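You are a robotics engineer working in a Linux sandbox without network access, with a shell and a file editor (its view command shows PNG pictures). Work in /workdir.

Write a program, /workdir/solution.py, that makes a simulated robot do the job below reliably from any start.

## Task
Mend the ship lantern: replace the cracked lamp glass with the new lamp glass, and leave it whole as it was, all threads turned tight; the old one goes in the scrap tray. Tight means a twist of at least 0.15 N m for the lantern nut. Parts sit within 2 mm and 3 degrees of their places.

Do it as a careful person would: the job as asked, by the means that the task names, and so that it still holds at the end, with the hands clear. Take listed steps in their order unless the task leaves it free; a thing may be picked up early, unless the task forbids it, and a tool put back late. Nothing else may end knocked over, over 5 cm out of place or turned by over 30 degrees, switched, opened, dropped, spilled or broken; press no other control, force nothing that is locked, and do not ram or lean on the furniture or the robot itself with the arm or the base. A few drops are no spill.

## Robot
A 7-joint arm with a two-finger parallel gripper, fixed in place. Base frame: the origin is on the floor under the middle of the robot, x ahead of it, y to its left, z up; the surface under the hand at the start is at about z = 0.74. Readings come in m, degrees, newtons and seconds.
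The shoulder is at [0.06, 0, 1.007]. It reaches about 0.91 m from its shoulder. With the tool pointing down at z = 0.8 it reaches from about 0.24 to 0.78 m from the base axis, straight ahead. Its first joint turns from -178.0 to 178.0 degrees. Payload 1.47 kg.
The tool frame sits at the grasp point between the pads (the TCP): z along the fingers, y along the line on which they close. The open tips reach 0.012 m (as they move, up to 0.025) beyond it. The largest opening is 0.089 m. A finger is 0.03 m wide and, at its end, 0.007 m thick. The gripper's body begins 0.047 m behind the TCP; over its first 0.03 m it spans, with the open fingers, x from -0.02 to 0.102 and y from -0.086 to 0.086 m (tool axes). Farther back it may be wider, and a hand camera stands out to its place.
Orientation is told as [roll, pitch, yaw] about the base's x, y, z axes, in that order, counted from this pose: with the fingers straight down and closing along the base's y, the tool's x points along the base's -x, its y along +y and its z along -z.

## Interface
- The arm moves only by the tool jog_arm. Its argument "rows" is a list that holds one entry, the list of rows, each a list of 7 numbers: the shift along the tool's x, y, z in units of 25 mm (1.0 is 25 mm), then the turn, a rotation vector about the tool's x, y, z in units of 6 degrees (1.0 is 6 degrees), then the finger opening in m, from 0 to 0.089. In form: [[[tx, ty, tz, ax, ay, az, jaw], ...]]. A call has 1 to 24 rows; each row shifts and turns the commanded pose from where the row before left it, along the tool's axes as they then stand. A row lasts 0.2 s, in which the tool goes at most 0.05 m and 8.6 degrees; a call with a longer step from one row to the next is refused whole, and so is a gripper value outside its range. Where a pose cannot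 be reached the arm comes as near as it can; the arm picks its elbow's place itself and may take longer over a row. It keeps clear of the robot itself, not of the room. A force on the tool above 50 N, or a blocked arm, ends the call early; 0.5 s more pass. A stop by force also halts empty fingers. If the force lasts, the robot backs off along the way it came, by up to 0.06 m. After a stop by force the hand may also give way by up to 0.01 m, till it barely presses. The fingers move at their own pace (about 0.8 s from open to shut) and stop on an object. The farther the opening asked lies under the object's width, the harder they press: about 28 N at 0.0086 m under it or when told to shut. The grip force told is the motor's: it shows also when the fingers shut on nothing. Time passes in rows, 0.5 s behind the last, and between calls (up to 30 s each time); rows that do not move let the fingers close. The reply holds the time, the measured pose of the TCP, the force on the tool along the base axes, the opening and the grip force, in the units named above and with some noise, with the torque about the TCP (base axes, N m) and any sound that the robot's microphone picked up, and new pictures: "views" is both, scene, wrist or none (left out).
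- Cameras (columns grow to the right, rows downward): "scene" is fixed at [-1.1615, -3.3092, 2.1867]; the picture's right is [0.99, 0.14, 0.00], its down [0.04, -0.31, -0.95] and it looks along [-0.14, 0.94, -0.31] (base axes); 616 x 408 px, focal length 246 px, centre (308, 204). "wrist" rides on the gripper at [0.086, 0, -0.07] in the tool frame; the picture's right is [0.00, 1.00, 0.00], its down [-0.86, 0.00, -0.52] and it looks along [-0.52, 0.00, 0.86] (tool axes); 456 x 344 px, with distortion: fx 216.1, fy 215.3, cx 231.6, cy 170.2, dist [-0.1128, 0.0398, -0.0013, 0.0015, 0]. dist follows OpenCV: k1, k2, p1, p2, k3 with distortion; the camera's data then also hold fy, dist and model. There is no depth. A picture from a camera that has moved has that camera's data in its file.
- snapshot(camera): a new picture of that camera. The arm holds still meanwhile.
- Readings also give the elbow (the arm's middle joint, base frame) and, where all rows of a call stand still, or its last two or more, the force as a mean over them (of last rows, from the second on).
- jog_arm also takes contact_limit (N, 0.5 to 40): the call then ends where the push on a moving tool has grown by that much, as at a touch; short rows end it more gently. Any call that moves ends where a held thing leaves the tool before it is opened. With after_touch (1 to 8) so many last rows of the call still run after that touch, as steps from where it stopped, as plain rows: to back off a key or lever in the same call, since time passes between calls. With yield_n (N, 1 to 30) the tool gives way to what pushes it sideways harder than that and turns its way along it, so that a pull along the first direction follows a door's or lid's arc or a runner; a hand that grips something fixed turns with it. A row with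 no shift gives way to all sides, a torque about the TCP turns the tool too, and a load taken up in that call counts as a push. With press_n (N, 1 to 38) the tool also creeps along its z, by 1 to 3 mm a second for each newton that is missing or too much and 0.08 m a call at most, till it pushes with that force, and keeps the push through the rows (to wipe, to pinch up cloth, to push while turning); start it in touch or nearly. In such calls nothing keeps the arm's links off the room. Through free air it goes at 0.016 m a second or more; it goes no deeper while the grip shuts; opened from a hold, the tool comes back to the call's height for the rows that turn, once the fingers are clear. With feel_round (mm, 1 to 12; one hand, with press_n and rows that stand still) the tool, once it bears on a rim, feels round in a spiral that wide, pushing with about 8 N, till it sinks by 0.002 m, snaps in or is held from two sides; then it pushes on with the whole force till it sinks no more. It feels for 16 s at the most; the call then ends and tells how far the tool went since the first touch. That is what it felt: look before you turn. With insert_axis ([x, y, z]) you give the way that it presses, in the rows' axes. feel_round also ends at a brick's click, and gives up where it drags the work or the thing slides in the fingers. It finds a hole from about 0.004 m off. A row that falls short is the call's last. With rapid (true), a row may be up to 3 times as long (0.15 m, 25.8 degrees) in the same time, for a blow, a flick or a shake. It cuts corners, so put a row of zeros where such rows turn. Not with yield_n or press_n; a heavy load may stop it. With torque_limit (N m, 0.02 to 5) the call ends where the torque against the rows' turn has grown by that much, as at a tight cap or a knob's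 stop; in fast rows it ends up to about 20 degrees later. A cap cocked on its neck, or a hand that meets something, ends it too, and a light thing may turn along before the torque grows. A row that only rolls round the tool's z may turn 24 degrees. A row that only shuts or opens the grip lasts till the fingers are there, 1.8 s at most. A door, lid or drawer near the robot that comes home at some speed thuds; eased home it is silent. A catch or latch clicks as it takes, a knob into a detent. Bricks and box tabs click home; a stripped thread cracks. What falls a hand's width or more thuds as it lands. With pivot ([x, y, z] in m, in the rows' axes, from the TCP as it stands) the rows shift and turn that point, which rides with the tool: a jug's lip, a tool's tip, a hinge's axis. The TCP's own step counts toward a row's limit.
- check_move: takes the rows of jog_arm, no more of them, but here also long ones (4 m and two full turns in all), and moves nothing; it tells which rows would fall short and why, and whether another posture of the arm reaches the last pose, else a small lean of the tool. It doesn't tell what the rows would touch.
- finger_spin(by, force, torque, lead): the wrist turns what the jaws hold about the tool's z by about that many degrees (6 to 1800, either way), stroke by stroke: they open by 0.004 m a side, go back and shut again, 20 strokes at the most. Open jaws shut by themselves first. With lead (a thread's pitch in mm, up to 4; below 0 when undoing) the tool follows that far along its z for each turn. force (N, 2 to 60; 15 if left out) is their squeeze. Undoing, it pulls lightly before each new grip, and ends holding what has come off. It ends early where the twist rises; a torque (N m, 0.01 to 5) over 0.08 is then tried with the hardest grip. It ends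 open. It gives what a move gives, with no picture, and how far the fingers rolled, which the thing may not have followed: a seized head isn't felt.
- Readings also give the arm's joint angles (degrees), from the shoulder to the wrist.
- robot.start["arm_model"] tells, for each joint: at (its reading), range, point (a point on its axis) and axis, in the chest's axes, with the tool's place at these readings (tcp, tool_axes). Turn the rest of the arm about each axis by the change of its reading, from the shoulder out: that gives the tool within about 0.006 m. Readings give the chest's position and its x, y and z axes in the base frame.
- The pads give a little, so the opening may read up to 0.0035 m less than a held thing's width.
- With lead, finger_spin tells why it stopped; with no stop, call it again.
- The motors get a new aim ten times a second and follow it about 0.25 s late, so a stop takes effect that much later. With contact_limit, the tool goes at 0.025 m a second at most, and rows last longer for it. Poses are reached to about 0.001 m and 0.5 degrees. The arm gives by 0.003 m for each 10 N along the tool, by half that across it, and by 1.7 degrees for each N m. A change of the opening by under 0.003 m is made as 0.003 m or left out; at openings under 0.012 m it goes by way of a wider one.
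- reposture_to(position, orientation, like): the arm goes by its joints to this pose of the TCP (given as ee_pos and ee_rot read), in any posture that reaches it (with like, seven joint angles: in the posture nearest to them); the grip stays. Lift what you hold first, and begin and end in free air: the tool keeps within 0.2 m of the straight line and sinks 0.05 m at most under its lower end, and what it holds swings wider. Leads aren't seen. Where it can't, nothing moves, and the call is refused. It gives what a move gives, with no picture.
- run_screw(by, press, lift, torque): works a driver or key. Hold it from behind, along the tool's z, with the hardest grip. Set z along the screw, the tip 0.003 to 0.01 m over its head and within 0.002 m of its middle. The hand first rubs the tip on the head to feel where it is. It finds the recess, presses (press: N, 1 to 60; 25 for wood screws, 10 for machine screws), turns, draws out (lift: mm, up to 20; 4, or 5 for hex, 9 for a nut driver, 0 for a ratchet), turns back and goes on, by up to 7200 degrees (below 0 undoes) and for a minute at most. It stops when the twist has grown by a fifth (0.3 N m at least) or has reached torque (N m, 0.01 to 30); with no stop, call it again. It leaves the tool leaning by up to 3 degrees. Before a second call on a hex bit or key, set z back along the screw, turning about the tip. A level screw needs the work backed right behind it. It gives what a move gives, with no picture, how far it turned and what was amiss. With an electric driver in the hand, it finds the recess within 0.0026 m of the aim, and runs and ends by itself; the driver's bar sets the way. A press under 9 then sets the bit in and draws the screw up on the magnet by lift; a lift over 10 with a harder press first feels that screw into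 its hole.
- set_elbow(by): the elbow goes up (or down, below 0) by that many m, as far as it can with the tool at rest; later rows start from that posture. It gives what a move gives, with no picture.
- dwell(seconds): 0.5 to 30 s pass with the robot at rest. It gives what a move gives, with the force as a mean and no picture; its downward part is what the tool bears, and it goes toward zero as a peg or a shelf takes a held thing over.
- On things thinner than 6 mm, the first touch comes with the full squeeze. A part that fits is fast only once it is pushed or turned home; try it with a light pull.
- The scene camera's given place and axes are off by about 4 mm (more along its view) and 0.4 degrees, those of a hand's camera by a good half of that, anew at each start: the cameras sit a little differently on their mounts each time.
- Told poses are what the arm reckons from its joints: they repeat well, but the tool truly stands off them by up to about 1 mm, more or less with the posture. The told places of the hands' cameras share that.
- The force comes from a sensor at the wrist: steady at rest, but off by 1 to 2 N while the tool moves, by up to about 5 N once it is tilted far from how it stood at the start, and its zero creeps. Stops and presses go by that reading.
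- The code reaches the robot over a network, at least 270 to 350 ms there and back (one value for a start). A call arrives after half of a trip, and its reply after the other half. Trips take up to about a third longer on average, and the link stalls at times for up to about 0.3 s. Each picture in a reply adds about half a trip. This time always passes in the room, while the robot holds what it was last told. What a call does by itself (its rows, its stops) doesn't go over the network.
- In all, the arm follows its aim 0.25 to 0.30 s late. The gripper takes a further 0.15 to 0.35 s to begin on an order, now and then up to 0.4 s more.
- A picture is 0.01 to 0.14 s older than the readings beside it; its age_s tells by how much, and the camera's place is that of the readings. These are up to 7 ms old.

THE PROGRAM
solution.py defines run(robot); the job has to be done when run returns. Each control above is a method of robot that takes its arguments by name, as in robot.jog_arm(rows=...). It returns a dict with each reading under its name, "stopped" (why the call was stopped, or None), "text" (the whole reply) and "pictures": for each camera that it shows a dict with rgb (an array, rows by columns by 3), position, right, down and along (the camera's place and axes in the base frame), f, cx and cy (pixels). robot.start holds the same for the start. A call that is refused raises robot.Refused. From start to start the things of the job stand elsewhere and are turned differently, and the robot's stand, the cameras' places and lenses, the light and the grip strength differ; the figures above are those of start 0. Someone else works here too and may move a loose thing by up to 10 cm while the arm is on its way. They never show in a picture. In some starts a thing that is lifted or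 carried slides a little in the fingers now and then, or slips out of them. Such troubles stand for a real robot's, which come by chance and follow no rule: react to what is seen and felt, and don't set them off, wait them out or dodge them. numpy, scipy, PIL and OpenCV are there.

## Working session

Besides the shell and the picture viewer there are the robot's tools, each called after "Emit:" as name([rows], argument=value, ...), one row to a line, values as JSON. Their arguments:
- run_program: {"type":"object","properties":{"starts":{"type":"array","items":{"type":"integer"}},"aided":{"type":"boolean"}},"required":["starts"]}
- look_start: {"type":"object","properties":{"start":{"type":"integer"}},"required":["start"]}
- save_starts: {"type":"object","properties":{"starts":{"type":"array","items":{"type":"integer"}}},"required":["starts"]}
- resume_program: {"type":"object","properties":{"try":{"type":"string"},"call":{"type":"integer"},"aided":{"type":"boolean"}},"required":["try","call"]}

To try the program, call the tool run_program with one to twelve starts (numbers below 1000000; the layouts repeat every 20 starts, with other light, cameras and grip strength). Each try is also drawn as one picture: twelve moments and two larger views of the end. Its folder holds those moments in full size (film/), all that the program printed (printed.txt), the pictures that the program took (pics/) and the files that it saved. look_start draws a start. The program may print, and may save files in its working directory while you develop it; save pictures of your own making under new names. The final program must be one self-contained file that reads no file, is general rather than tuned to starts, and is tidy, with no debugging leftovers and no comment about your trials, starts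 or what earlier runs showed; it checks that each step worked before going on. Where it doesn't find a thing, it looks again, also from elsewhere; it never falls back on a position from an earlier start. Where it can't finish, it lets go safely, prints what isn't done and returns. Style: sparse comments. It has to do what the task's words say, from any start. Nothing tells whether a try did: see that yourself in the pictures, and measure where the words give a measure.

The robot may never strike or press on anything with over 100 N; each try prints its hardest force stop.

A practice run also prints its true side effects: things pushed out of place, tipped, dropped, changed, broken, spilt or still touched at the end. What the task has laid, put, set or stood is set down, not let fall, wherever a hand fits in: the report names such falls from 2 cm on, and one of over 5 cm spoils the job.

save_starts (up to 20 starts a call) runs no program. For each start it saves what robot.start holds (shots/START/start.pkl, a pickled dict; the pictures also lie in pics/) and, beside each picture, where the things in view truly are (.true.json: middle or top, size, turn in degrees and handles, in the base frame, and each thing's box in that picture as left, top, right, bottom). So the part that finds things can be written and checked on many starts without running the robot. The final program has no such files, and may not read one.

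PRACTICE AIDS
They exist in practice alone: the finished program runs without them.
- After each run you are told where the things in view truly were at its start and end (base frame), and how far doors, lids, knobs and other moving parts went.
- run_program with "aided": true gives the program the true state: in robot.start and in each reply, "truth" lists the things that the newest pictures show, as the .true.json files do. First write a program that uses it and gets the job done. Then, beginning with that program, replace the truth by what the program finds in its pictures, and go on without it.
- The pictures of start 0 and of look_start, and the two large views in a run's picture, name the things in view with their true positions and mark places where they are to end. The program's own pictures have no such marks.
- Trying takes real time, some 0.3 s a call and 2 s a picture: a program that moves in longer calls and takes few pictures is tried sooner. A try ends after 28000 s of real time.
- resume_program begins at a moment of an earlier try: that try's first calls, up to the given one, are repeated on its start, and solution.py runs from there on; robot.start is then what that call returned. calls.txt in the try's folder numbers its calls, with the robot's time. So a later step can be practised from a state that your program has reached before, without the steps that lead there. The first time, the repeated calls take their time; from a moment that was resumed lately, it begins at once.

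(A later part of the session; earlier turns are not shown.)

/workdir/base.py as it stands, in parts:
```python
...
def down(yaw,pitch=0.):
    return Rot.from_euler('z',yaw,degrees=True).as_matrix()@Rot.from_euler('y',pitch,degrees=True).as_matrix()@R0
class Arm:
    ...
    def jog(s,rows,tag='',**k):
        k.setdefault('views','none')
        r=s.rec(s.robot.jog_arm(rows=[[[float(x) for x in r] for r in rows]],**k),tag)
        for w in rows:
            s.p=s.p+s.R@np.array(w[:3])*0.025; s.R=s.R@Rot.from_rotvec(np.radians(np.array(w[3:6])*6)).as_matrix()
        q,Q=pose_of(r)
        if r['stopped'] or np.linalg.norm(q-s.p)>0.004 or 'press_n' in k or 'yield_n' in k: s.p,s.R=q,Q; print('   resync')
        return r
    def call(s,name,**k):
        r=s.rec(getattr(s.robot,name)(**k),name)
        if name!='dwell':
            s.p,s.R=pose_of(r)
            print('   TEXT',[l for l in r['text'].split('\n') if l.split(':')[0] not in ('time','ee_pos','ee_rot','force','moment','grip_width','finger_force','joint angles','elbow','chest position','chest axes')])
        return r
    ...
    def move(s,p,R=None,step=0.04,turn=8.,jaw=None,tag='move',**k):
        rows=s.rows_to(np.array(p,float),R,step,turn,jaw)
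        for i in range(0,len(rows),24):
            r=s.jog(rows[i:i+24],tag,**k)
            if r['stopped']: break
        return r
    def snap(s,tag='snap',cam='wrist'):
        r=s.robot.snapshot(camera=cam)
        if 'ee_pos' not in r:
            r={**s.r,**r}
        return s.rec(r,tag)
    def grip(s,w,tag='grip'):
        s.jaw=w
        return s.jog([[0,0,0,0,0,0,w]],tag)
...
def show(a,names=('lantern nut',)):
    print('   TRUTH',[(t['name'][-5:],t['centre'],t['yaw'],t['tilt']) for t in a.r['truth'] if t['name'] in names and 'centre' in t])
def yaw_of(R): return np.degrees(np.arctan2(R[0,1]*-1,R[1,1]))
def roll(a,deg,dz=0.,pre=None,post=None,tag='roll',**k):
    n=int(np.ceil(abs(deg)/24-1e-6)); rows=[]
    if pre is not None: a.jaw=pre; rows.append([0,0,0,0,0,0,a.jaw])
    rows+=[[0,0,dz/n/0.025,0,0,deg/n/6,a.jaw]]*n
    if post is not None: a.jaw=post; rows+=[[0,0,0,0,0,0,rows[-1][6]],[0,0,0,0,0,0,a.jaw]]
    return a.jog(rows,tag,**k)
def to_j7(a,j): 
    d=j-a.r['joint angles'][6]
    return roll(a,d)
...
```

Emit:
resume_program(try="008_start0", call=217, aided=true)

```text
start 0: the program ran to its end; ended at 581 s after 92 calls; force stops 0; side effects: none; picture: runs/009_start0/film.png
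truly, at the start (base frame, m): ship lantern middle [0.413, -0.539, 0.799], turned -143.0 degrees; new lamp glass middle [0.646, -0.327, 0.777], turned 20.0 degrees; lantern hood middle [0.413, -0.539, 0.86], turned -143.0 degrees; lantern nut middle [0.455, -0.508, 0.851], turned -143.0 degrees; lantern nut middle [0.37, -0.571, 0.851], turned -143.0 degrees; cracked lamp glass middle [0.413, -0.539, 0.801], turned -143.0 degrees; scrap tray top [0.238, -0.691, 0.744], turned -141.0 degrees
truly, at the end (base frame, m): ship lantern middle [0.412, -0.538, 0.799], turned -143.0 degrees; new lamp glass middle [0.412, -0.539, 0.801], turned 21.0 degrees; lantern hood middle [0.412, -0.539, 0.86], turned -143.0 degrees; lantern nut middle [0.455, -0.506, 0.857], turned 128.0 degrees; cracked lamp glass middle [0.233, -0.671, 0.781], turned -143.0 degrees; scrap tray top [0.238, -0.691, 0.744], turned -141.0 degrees; scrap tray middle [0.238, -0.691, 0.754], turned -141.0 degrees
 [0.7, 3.6, 0.3] M [-0.03, -0.02, 0.01] w 0.0232 28.6 J4,7 76.7 -28.8   
tight t 561.2 [0.4546, -0.5067, 0.876] [-0.4, 0.0, 141.8] F [0.5, 3.0, 0.4] M [0.01, 0.06, 0.02] w 0.0232 27.5 J4,7 76.6 -23.3   
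dwell t 562.5 [0.4546, -0.5067, 0.876] [-0.4, 0.0, 141.8] F [0.3, 3.0, 0.4] M [0.03, 0.04, 0.02] w 0.0232 28.1 J4,7 76.6 -23.3   
tight t 563.8 [0.4546, -0.5067, 0.876] [-0.4, 0.0, 135.7] F [0.5, 3.2, 0.0] M [0.06, -0.03, 0.0] w 0.0232 27.5 J4,7 76.6 -17.6   
dwell t 565.2 [0.4546, -0.5067, 0.876] [-0.4, 0.0, 135.6] F [0.6, 3.3, 0.3] M [0.05, -0.02, 0.01] w 0.0232 27.5 J4,7 76.6 -17.5   
tight t 566.5 [0.4546, -0.5067, 0.876] [-0.4, 0.0, 129.8] F [0.4, 3.6, 0.4] M [-0.03, 0.05, 0.02] w 0.0232 27.7 J4,7 76.6 -12.0   
dwell t 567.8 [0.4546, -0.5067, 0.876] [-0.4, -0.1, 129.8] F [0.6, 3.5, 0.4] M [0.0, 0.07, 0.02] w 0.0232 27.9 J4,7 76.5 -12.0   
tight t 569.1 [0.4546, -0.5067, 0.876] [-0.4, -0.1, 123.7] F [0.4, 3.9, 0.3] M [-0.04, 0.03, 0.01] w 0.0232 28.1 J4,7 76.5 -6.4   
dwell t 570.4 [0.4547, -0.5067, 0.876] [-0.4, -0.1, 123.7] F [0.3, 3.7, 0.4] M [-0.02, 0.02, 0.01] w 0.0232 28.2 J4,7 76.5 -6.4   
tight t 571.7 [0.4547, -0.5067, 0.8759] [-0.3, -0.1, 117.8] F [0.6, 3.8, -0.1] M [-0.03, 0.05, 0.01] w 0.0232 27.6 J4,7 76.5 -0.9   
dwell t 573.0 [0.4547, -0.5068, 0.8759] [-0.3, -0.2, 117.8] F [0.8, 3.6, -0.1] M [-0.01, 0.08, 0.01] w 0.0232 28.4 J4,7 76.4 -0.8   
tight t 574.3 [0.4547, -0.5068, 0.8759] [-0.3, -0.2, 111.8] F [0.8, 3.0, -0.1] M [0.03, 0.03, 0.01] w 0.0232 27.6 J4,7 76.4 4.8   
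dwell t 575.6 [0.4547, -0.5068, 0.8759] [-0.3, -0.2, 111.8] F [0.8, 3.0, -0.2] M [0.03, 0.03, 0.0] w 0.0232 28.2 J4,7 76.4 4.8   
tight t 576.9 [0.4547, -0.5068, 0.8759] [-0.3, -0.2, 105.8] F [1.6, 2.3, -0.2] M [0.08, 0.0, 0.01] w 0.0232 27.9 J4,7 76.4 10.4   
dwell t 578.3 [0.4547, -0.5068, 0.8759] [-0.3, -0.2, 105.8] F [1.7, 2.4, -0.2] M [0.08, 0.03, 0.01] w 0.0232 27.8 J4,7 76.4 10.4   
p7 t 578.3 [0.4547, -0.5068, 0.8759] [-0.3, -0.2, 105.8] F [1.7, 2.4, -0.2] M [0.08, 0.03, 0.01] w 0.0232 27.8 J4,7 76.4 10.4   
   TRUTH [('ntern', [0.412, -0.538, 0.799], -143.0, 0), ('n nut', [0.455, -0.506, 0.857], 128.0, 0)]
grip t 580.5 [0.4541, -0.5077, 0.8763] [-0.2, -0.1, 105.6] F [0.2, 0.2, -0.1] M [-0.04, 0.03, -0.02] w 0.0352 0.0 J4,7 76.2 10.6   
p8 t 580.5 [0.4541, -0.5077, 0.8763] [-0.2, -0.1, 105.6] F [0.2, 0.2, -0.1] M [-0.04, 0.03, -0.02] w 0.0352 0.0 J4,7 76.2 10.6   
   TRUTH [('ntern', [0.412, -0.538, 0.799], -143.0, 0), ('n nut', [0.455, -0.506, 0.857], 128.0, 0)]
```

```bash
cd /workdir; R=$(ls runs | tail -1); echo $R; tr -s ' ' < runs/$R/printed.txt | sed "s/J4,7.*STOP.*/STOP/; s/J4,7.*//; s/('ntern', \[0.412, -0.539, 0.799\], -143.0, 0)/L0/" | grep -E 'dwell|STOP|TRUTH|^turn|^stopped' | grep -v '^rod' | cut -c1-130 | head -64
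```

```text
009_start0
 TRUTH [L0, ('n nut', [0.453, -0.506, 0.878], 105.0, 1), ('n nut', [0.271, -0.433, 0.747], 122.0, 0)]
dwell t 485.6 [0.4518, -0.5051, 0.8917] [-0.1, 0.1, 127.2] F [-0.2, -0.2, -0.8] M [0.01, -0.03, -0.02] w 0.0232 19.1 
dwell t 488.9 [0.4517, -0.5049, 0.887] [-0.1, 0.1, 127.2] F [-0.2, 0.1, 0.0] M [0.0, -0.04, -0.01] w 0.0232 19.9 
 TRUTH [L0, ('n nut', [0.451, -0.504, 0.865], 105.0, 1), ('n nut', [0.271, -0.433, 0.747], 122.0, 0)]
dwell t 492.9 [0.4526, -0.5056, 0.8919] [-0.1, 0.1, 127.2] F [-0.2, 0.0, -0.5] M [-0.02, -0.04, -0.01] w 0.0232 19.1 
dwell t 496.2 [0.4529, -0.5059, 0.8865] [-0.1, 0.1, 127.2] F [0.2, -0.3, 0.0] M [-0.02, -0.02, -0.01] w 0.0232 19.2 
 TRUTH [L0, ('n nut', [0.453, -0.505, 0.865], 105.0, 1), ('n nut', [0.271, -0.433, 0.747], 122.0, 0)]
dwell t 500.2 [0.4528, -0.5056, 0.8913] [-0.1, 0.1, 127.2] F [-0.3, 0.1, -0.8] M [-0.03, -0.05, -0.01] w 0.0232 19.3 
dwell t 503.5 [0.4536, -0.5061, 0.8859] [-0.1, 0.1, 127.2] F [0.2, -0.7, 0.3] M [0.02, -0.06, 0.0] w 0.0232 19.0 
 TRUTH [L0, ('n nut', [0.453, -0.506, 0.864], 105.0, 1), ('n nut', [0.271, -0.433, 0.747], 122.0, 0)]
dwell t 507.5 [0.4534, -0.5062, 0.8919] [-0.1, 0.1, 127.2] F [0.2, -0.1, -0.6] M [0.0, 0.02, -0.01] w 0.0232 19.4 
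dwell t 510.9 [0.4531, -0.5061, 0.8862] [-0.1, 0.1, 127.2] F [0.4, -0.4, 0.0] M [-0.03, -0.01, -0.02] w 0.0232 20.0 
 TRUTH [L0, ('n nut', [0.453, -0.506, 0.864], 105.0, 1), ('n nut', [0.271, -0.433, 0.747], 122.0, 0)]
dwell t 515.0 [0.4533, -0.5072, 0.8931] [-0.1, 0.1, 127.2] F [-0.2, 0.2, -0.6] M [-0.04, -0.02, -0.01] w 0.0232 19.4 
dwell t 518.6 [0.4531, -0.507, 0.8859] [-0.2, 0.1, 127.2] F [0.4, 0.4, 0.0] M [-0.1, -0.01, -0.01] w 0.0232 19.0 
 TRUTH [L0, ('n nut', [0.453, -0.506, 0.864], 105.0, 1), ('n nut', [0.271, -0.433, 0.747], 122.0, 0)]
dwell t 521.6 [0.4535, -0.5068, 0.8854] [0.0, 0.0, 79.3] F [0.6, -0.2, 0.1] M [0.0, 0.04, -0.02] w 0.0232 19.1 
 TRUTH [L0, ('n nut', [0.453, -0.506, 0.864], 57.0, 0), ('n nut', [0.271, -0.433, 0.747], 122.0, 0)]
dwell t 524.9 [0.4535, -0.5069, 0.8851] [-0.1, 0.0, 30.9] F [0.1, 0.1, -0.6] M [-0.01, 0.0, -0.02] w 0.0232 19.1 
 TRUTH [L0, ('n nut', [0.454, -0.506, 0.863], 9.0, 1), ('n nut', [0.271, -0.433, 0.747], 122.0, 0)]
dwell t 528.0 [0.4534, -0.5068, 0.8847] [-0.1, -0.2, -16.8] F [0.0, 0.2, -0.6] M [-0.02, -0.02, -0.01] w 0.0232 19.2 
 TRUTH [L0, ('n nut', [0.454, -0.507, 0.863], -39.0, 0)]
 TRUTH [L0, ('n nut', [0.454, -0.506, 0.857], -40.0, 0)]
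turn t 538.0 [0.4537, -0.5055, 0.8812] [-0.2, -0.2, 132.7] F [0.0, 0.6, -0.5] M [-0.06, -0.04, -0.03] w 0.0232 19.6 STOP
stopped in row 8: the torque grew by the amount asked; the commanded pose is now the measured one
dwell t 539.3 [0.4537, -0.5055, 0.8812] [-0.1, -0.1, 132.7] F [0.2, -0.1, -0.5] M [-0.09, 0.0, -0.03] w 0.0232 19.3 
 TRUTH [('ntern', [0.412, -0.538, 0.799], -143.0, 0), ('n nut', [0.454, -0.506, 0.857], -159.0, 0), ('n nut', [0.271, -0.433, 0.74
dwell t 546.8 [0.4546, -0.5066, 0.8761] [-0.3, 0.1, 177.6] F [0.5, 2.2, 0.0] M [0.05, 0.02, -0.01] w 0.0232 27.9 
dwell t 549.4 [0.4546, -0.5066, 0.8761] [-0.4, 0.0, 171.6] F [-0.5, 3.7, 0.3] M [-0.04, 0.07, 0.0] w 0.0232 28.1 
dwell t 552.0 [0.4546, -0.5067, 0.8761] [-0.4, 0.1, 165.9] F [1.0, 3.1, -0.4] M [0.0, 0.01, 0.01] w 0.0232 27.7 
dwell t 554.6 [0.4546, -0.5067, 0.8761] [-0.4, 0.1, 159.6] F [0.7, 3.2, -0.2] M [-0.04, 0.03, 0.01] w 0.0232 28.9 
dwell t 557.3 [0.4546, -0.5067, 0.876] [-0.4, 0.1, 153.6] F [0.7, 3.1, 0.0] M [-0.03, 0.04, 0.01] w 0.0232 28.3 
dwell t 559.9 [0.4546, -0.5067, 0.876] [-0.4, 0.0, 147.7] F [0.7, 3.6, 0.3] M [-0.03, -0.02, 0.01] w 0.0232 28.6 
dwell t 562.5 [0.4546, -0.5067, 0.876] [-0.4, 0.0, 141.8] F [0.3, 3.0, 0.4] M [0.03, 0.04, 0.02] w 0.0232 28.1 
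dwell t 565.2 [0.4546, -0.5067, 0.876] [-0.4, 0.0, 135.6] F [0.6, 3.3, 0.3] M [0.05, -0.02, 0.01] w 0.0232 27.5 
dwell t 567.8 [0.4546, -0.5067, 0.876] [-0.4, -0.1, 129.8] F [0.6, 3.5, 0.4] M [0.0, 0.07, 0.02] w 0.0232 27.9 
dwell t 570.4 [0.4547, -0.5067, 0.876] [-0.4, -0.1, 123.7] F [0.3, 3.7, 0.4] M [-0.02, 0.02, 0.01] w 0.0232 28.2 
dwell t 573.0 [0.4547, -0.5068, 0.8759] [-0.3, -0.2, 117.8] F [0.8, 3.6, -0.1] M [-0.01, 0.08, 0.01] w 0.0232 28.4 
dwell t 575.6 [0.4547, -0.5068, 0.8759] [-0.3, -0.2, 111.8] F [0.8, 3.0, -0.2] M [0.03, 0.03, 0.0] w 0.0232 28.2 
dwell t 578.3 [0.4547, -0.5068, 0.8759] [-0.3, -0.2, 105.8] F [1.7, 2.4, -0.2] M [0.08, 0.03, 0.01] w 0.0232 27.8 
 TRUTH [('ntern', [0.412, -0.538, 0.799], -143.0, 0), ('n nut', [0.455, -0.506, 0.857], 128.0, 0)]
 TRUTH [('ntern', [0.412, -0.538, 0.799], -143.0, 0), ('n nut', [0.455, -0.506, 0.857], 128.0, 0)]
```

```bash
cd /workdir
awk '$2>527 && $2<541' runs/009_start0/calls.txt
cat base.py > solution.py; cat >> solution.py <<'EOF'
def run(robot):
    a=Arm(robot); a.jaw=0.036
    Z=lambda z:np.array([0,0,z])
    ALL=('ship lantern','lantern nut')
    W=lambda: a.call('dwell',seconds=0.5)
    r=np.array([0.4546,-0.5067,0])
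    for i in range(6):
        a.move(r+Z(0.8815-0.0008*i),down(yaw_of(a.R))); to_j7(a,-144)
        rr=roll(a,288,dz=0.0008,pre=0.016,tag='turn')
        a.grip(0.036); a.snap('p6'); show(a,ALL)
    a.move(r+Z(0.877),down(yaw_of(a.R))); to_j7(a,-100)
    rr=a.call('finger_spin',by=900,lead=1.0,force=20,torque=0.25)
    a.snap('p7'); show(a,ALL)
    a.move(r+Z(0.8763),down(yaw_of(a.R)),jaw=0.036); to_j7(a,-60); W(); a.grip(0.0); W()
    for i in range(10):
        rr=a.jog([[0,0,0,0,0,0.25,0.0]]*2,'tight'); rr=W()
        if abs(rr['moment'][2])>0.45: break
    a.snap('p7'); show(a,ALL)
    a.grip(0.036); a.snap('p8'); show(a,ALL)
EOF
```

```text
269 528.0 s dwell
270 528.3 s snapshot
271 530.0 s jog_arm
272 530.3 s snapshot
273 531.5 s jog_arm
274 534.8 s jog_arm
275 538.0 s jog_arm
276 539.3 s dwell
277 539.6 s snapshot
```

Emit:
resume_program(try="009_start0", call=271, aided=true)

```text
start 0: the program ran to its end; ended at 673 s after 62 calls; force stops 0; side effects: none; picture: runs/010_start0/film.png
truly, at the start (base frame, m): ship lantern middle [0.413, -0.539, 0.799], turned -143.0 degrees; new lamp glass middle [0.646, -0.327, 0.777], turned 20.0 degrees; lantern hood middle [0.413, -0.539, 0.86], turned -143.0 degrees; lantern nut middle [0.455, -0.508, 0.851], turned -143.0 degrees; lantern nut middle [0.37, -0.571, 0.851], turned -143.0 degrees; cracked lamp glass middle [0.413, -0.539, 0.801], turned -143.0 degrees; scrap tray top [0.238, -0.691, 0.744], turned -141.0 degrees
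truly, at the end (base frame, m): ship lantern middle [0.412, -0.538, 0.799], turned -143.0 degrees; new lamp glass middle [0.412, -0.539, 0.801], turned 20.0 degrees; lantern hood middle [0.412, -0.539, 0.86], turned -143.0 degrees; lantern nut middle [0.455, -0.506, 0.851], turned -63.0 degrees; lantern nut middle [0.271, -0.433, 0.747], turned 122.0 degrees; cracked lamp glass middle [0.233, -0.671, 0.781], turned -143.0 degrees; scrap tray top [0.238, -0.691, 0.744], turned -141.0 degrees; scrap tray middle [0.238, -0.691, 0.754], turned -141.0 degrees
] [0.2, 0.0, 167.4] F [0.2, -0.1, -0.1] M [-0.06, 0.02, 0.25] w 0.0248 27.8 J4,7 77.2 -43.6   
dwell t 654.8 [0.4548, -0.5067, 0.876] [0.2, 0.0, 167.2] F [0.5, -0.1, -0.1] M [-0.16, 0.05, 0.17] w 0.0248 27.8 J4,7 77.2 -43.4   
tight t 656.1 [0.4546, -0.5067, 0.876] [0.1, 0.0, 164.3] F [-0.3, 0.3, 0.0] M [0.01, -0.03, 0.21] w 0.0248 28.1 J4,7 77.2 -40.7   
dwell t 657.4 [0.4546, -0.5067, 0.876] [0.1, 0.0, 164.1] F [-0.3, -0.3, -0.2] M [-0.11, 0.01, 0.14] w 0.0248 27.9 J4,7 77.2 -40.6   
tight t 658.7 [0.4548, -0.5067, 0.876] [0.1, 0.0, 161.2] F [-0.3, -0.2, -0.2] M [0.04, -0.07, 0.15] w 0.0248 27.8 J4,7 77.1 -37.8   
dwell t 660.0 [0.4548, -0.5067, 0.876] [0.1, 0.0, 161.0] F [-0.2, 0.2, 0.0] M [0.08, -0.1, 0.11] w 0.0248 28.0 J4,7 77.1 -37.7   
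tight t 661.5 [0.4548, -0.5068, 0.876] [0.1, 0.1, 158.2] F [1.6, -0.9, -0.2] M [-0.01, -0.07, 0.14] w 0.0248 28.0 J4,7 77.2 -35.1   
dwell t 662.8 [0.4548, -0.5068, 0.876] [0.1, 0.2, 158.1] F [2.4, -0.3, -0.2] M [-0.01, -0.14, 0.09] w 0.0248 28.0 J4,7 77.3 -35.0   
tight t 664.1 [0.4543, -0.5066, 0.8759] [0.0, 0.1, 155.1] F [0.0, 1.3, 0.4] M [-0.09, 0.03, 0.09] w 0.0248 27.9 J4,7 77.3 -32.3   
dwell t 665.4 [0.4543, -0.5066, 0.8759] [0.0, 0.1, 155.0] F [-0.8, 0.7, 0.0] M [0.04, 0.02, -0.03] w 0.0248 28.6 J4,7 77.2 -32.2   
tight t 666.7 [0.4545, -0.5067, 0.8759] [0.0, 0.1, 152.2] F [0.1, 0.4, 0.2] M [-0.03, 0.0, 0.08] w 0.0244 27.7 J4,7 77.2 -29.6   
dwell t 668.0 [0.4544, -0.5067, 0.8759] [-0.1, 0.1, 152.1] F [0.6, -0.3, 0.3] M [0.07, 0.01, -0.04] w 0.0244 27.6 J4,7 77.2 -29.5   
tight t 669.3 [0.4544, -0.5066, 0.8759] [-0.1, 0.1, 149.0] F [0.0, 0.7, -0.1] M [-0.02, -0.03, 0.0] w 0.0244 27.7 J4,7 77.2 -26.7   
dwell t 670.6 [0.4544, -0.5066, 0.8759] [-0.1, 0.1, 148.9] F [0.6, 0.3, -0.1] M [-0.22, 0.05, -0.03] w 0.0244 27.8 J4,7 77.1 -26.6   
p7 t 670.6 [0.4544, -0.5066, 0.8759] [-0.1, 0.1, 148.9] F [0.6, 0.3, -0.1] M [-0.22, 0.05, -0.03] w 0.0244 27.8 J4,7 77.1 -26.6   
   TRUTH [('ntern', [0.412, -0.538, 0.799], -143.0, 0), ('n nut', [0.455, -0.506, 0.851], -63.0, 0), ('n nut', [0.271, -0.433, 0.747], 122.0, 0)]
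grip t 672.6 [0.4544, -0.5067, 0.8759] [-0.1, 0.1, 148.9] F [0.0, 0.4, -0.1] M [-0.07, -0.01, -0.03] w 0.0364 0.0 J4,7 77.1 -26.6   
p8 t 672.6 [0.4544, -0.5067, 0.8759] [-0.1, 0.1, 148.9] F [0.0, 0.4, -0.1] M [-0.07, -0.01, -0.03] w 0.0364 0.0 J4,7 77.1 -26.6   
   TRUTH [('ntern', [0.412, -0.538, 0.799], -143.0, 0), ('n nut', [0.455, -0.506, 0.851], -63.0, 0), ('n nut', [0.271, -0.433, 0.747], 122.0, 0)]
```

```bash
cd /workdir; R=$(ls runs | tail -1); echo $R; tr -s ' ' < runs/$R/printed.txt | sed "s/J4,7.*STOP/STOP/; s/J4,7.*//; s/, ('n nut', \[0.271.*//" | grep -E 'dwell|STOP|TRUTH|^turn|TEXT|finger' | cut -c1-200 | head -26
```

```text
010_start0
turn t 538.2 [0.4547, -0.5067, 0.8804] [0.2, 0.2, -35.8] F [-0.3, -0.6, 0.1] M [0.03, 0.03, -0.02] w 0.0232 19.3 
 TRUTH [('ntern', [0.412, -0.538, 0.799], -143.0, 0), ('n nut', [0.454, -0.506, 0.856], 32.0, 0)]
turn t 548.8 [0.4544, -0.5063, 0.8793] [0.2, 0.1, -37.0] F [-0.1, 0.2, -0.2] M [0.03, 0.02, 0.01] w 0.0248 23.6 
 TRUTH [('ntern', [0.412, -0.538, 0.799], -143.0, 0), ('n nut', [0.454, -0.506, 0.855], 105.0, 0)]
turn t 559.3 [0.4547, -0.5066, 0.8781] [0.1, 0.4, -37.0] F [0.0, 0.1, -0.3] M [0.02, -0.08, -0.02] w 0.0244 24.2 
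 TRUTH [('ntern', [0.412, -0.538, 0.799], -143.0, 0), ('n nut', [0.454, -0.506, 0.855], 176.0, 0)]
turn t 570.1 [0.4549, -0.5069, 0.8767] [0.1, 0.1, -36.7] F [2.5, 0.0, -0.3] M [0.03, 0.0, 0.0] w 0.0232 20.1 
 TRUTH [('ntern', [0.412, -0.538, 0.799], -143.0, 0), ('n nut', [0.454, -0.506, 0.854], -104.0, 0)]
turn t 580.6 [0.4545, -0.5065, 0.8757] [0.2, 0.2, -37.6] F [0.7, -0.1, 0.5] M [-0.05, 0.0, -0.03] w 0.0248 23.3 
 TRUTH [('ntern', [0.412, -0.538, 0.799], -143.0, 0), ('n nut', [0.454, -0.506, 0.853], -31.0, 0)]
turn t 591.0 [0.4548, -0.5065, 0.8747] [0.3, 0.1, -37.4] F [1.8, -0.1, 2.0] M [0.04, -0.03, 0.01] w 0.0244 24.1 
 TRUTH [('ntern', [0.412, -0.538, 0.799], -143.0, 0), ('n nut', [0.454, -0.506, 0.852], 40.0, 0)]
finger_spin t 636.6 [0.4548, -0.5066, 0.8739] [0.2, -0.1, 95.4] F [-0.1, 0.3, 0.2] M [-0.01, -0.01, -0.03] w 0.0364 0.1 STOP the twist at the wrist rose to the torque asked for 
 TEXT ['mean force: [0.17, 0.04, 0.18]', 'fingers rolled: 465.0', 'strokes: 5', 'stopped: the twist at the wrist rose to the torque asked for']
 TRUTH [('ntern', [0.412, -0.538, 0.799], -143.0, 0), ('n nut', [0.455, -0.506, 0.851], -61.0, 0)]
dwell t 641.3 [0.4545, -0.507, 0.876] [0.2, -0.2, 178.9] F [-0.3, 0.1, -0.2] M [-0.02, -0.06, -0.01] w 0.0364 0.0 
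dwell t 644.4 [0.4545, -0.5066, 0.876] [0.1, -0.2, 179.0] F [-0.3, 0.3, -0.3] M [0.03, -0.07, 0.03] w 0.024 28.2 
dwell t 647.0 [0.4549, -0.5066, 0.876] [0.2, -0.1, 176.3] F [0.4, -0.3, -0.3] M [-0.03, -0.04, 0.25] w 0.0244 27.4 
dwell t 649.6 [0.4544, -0.5066, 0.876] [0.2, -0.1, 173.2] F [-0.4, 0.3, -0.5] M [0.05, -0.05, 0.14] w 0.0244 27.6 
dwell t 652.2 [0.4547, -0.5066, 0.876] [0.2, 0.0, 170.4] F [-0.4, -0.1, -0.4] M [0.03, -0.09, 0.14] w 0.0248 27.7 
dwell t 654.8 [0.4548, -0.5067, 0.876] [0.2, 0.0, 167.2] F [0.5, -0.1, -0.1] M [-0.16, 0.05, 0.17] w 0.0248 27.8 
dwell t 657.4 [0.4546, -0.5067, 0.876] [0.1, 0.0, 164.1] F [-0.3, -0.3, -0.2] M [-0.11, 0.01, 0.14] w 0.0248 27.9 
dwell t 660.0 [0.4548, -0.5067, 0.876] [0.1, 0.0, 161.0] F [-0.2, 0.2, 0.0] M [0.08, -0.1, 0.11] w 0.0248 28.0 
dwell t 662.8 [0.4548, -0.5068, 0.876] [0.1, 0.2, 158.1] F [2.4, -0.3, -0.2] M [-0.01, -0.14, 0.09] w 0.0248 28.0 
dwell t 665.4 [0.4543, -0.5066, 0.8759] [0.0, 0.1, 155.0] F [-0.8, 0.7, 0.0] M [0.04, 0.02, -0.03] w 0.0248 28.6 
dwell t 668.0 [0.4544, -0.5067, 0.8759] [-0.1, 0.1, 152.1] F [0.6, -0.3, 0.3] M [0.07, 0.01, -0.04] w 0.0244 27.6 
```

```bash
cd /workdir
python3 - <<'EOF'
import pickle,cv2,numpy as np
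def get(run,tag,k=0): return [l for l in pickle.load(open(f'runs/{run}/log.pkl','rb')) if l['tag']==tag][k]['pics']['wrist']['rgb'][:,:,::-1]
def crop(im,x,y,w,h,s): return cv2.resize(im[y:y+h,x:x+w],None,fx=s,fy=s,interpolation=cv2.INTER_CUBIC)
a=crop(get('008_start0','seat127'),135,55,200,150,3)
b=crop(get('008_start0','n3'),135,130,200,160,3)[:450]
c=crop(get('009_start0','p2'),165,150,80,90,5)
d=crop(get('009_start0','h6'),130,70,200,150,3)
e=crop(get('008_start0','n1'),135,100,200,150,3)
f=crop(get('009_start0','p1'),190,175,80,90,5)
cv2.imwrite('my/a.png',np.vstack([np.hstack([a,b,c]),np.hstack([d,e,f])]))
EOF
```

```text
(no output)
```

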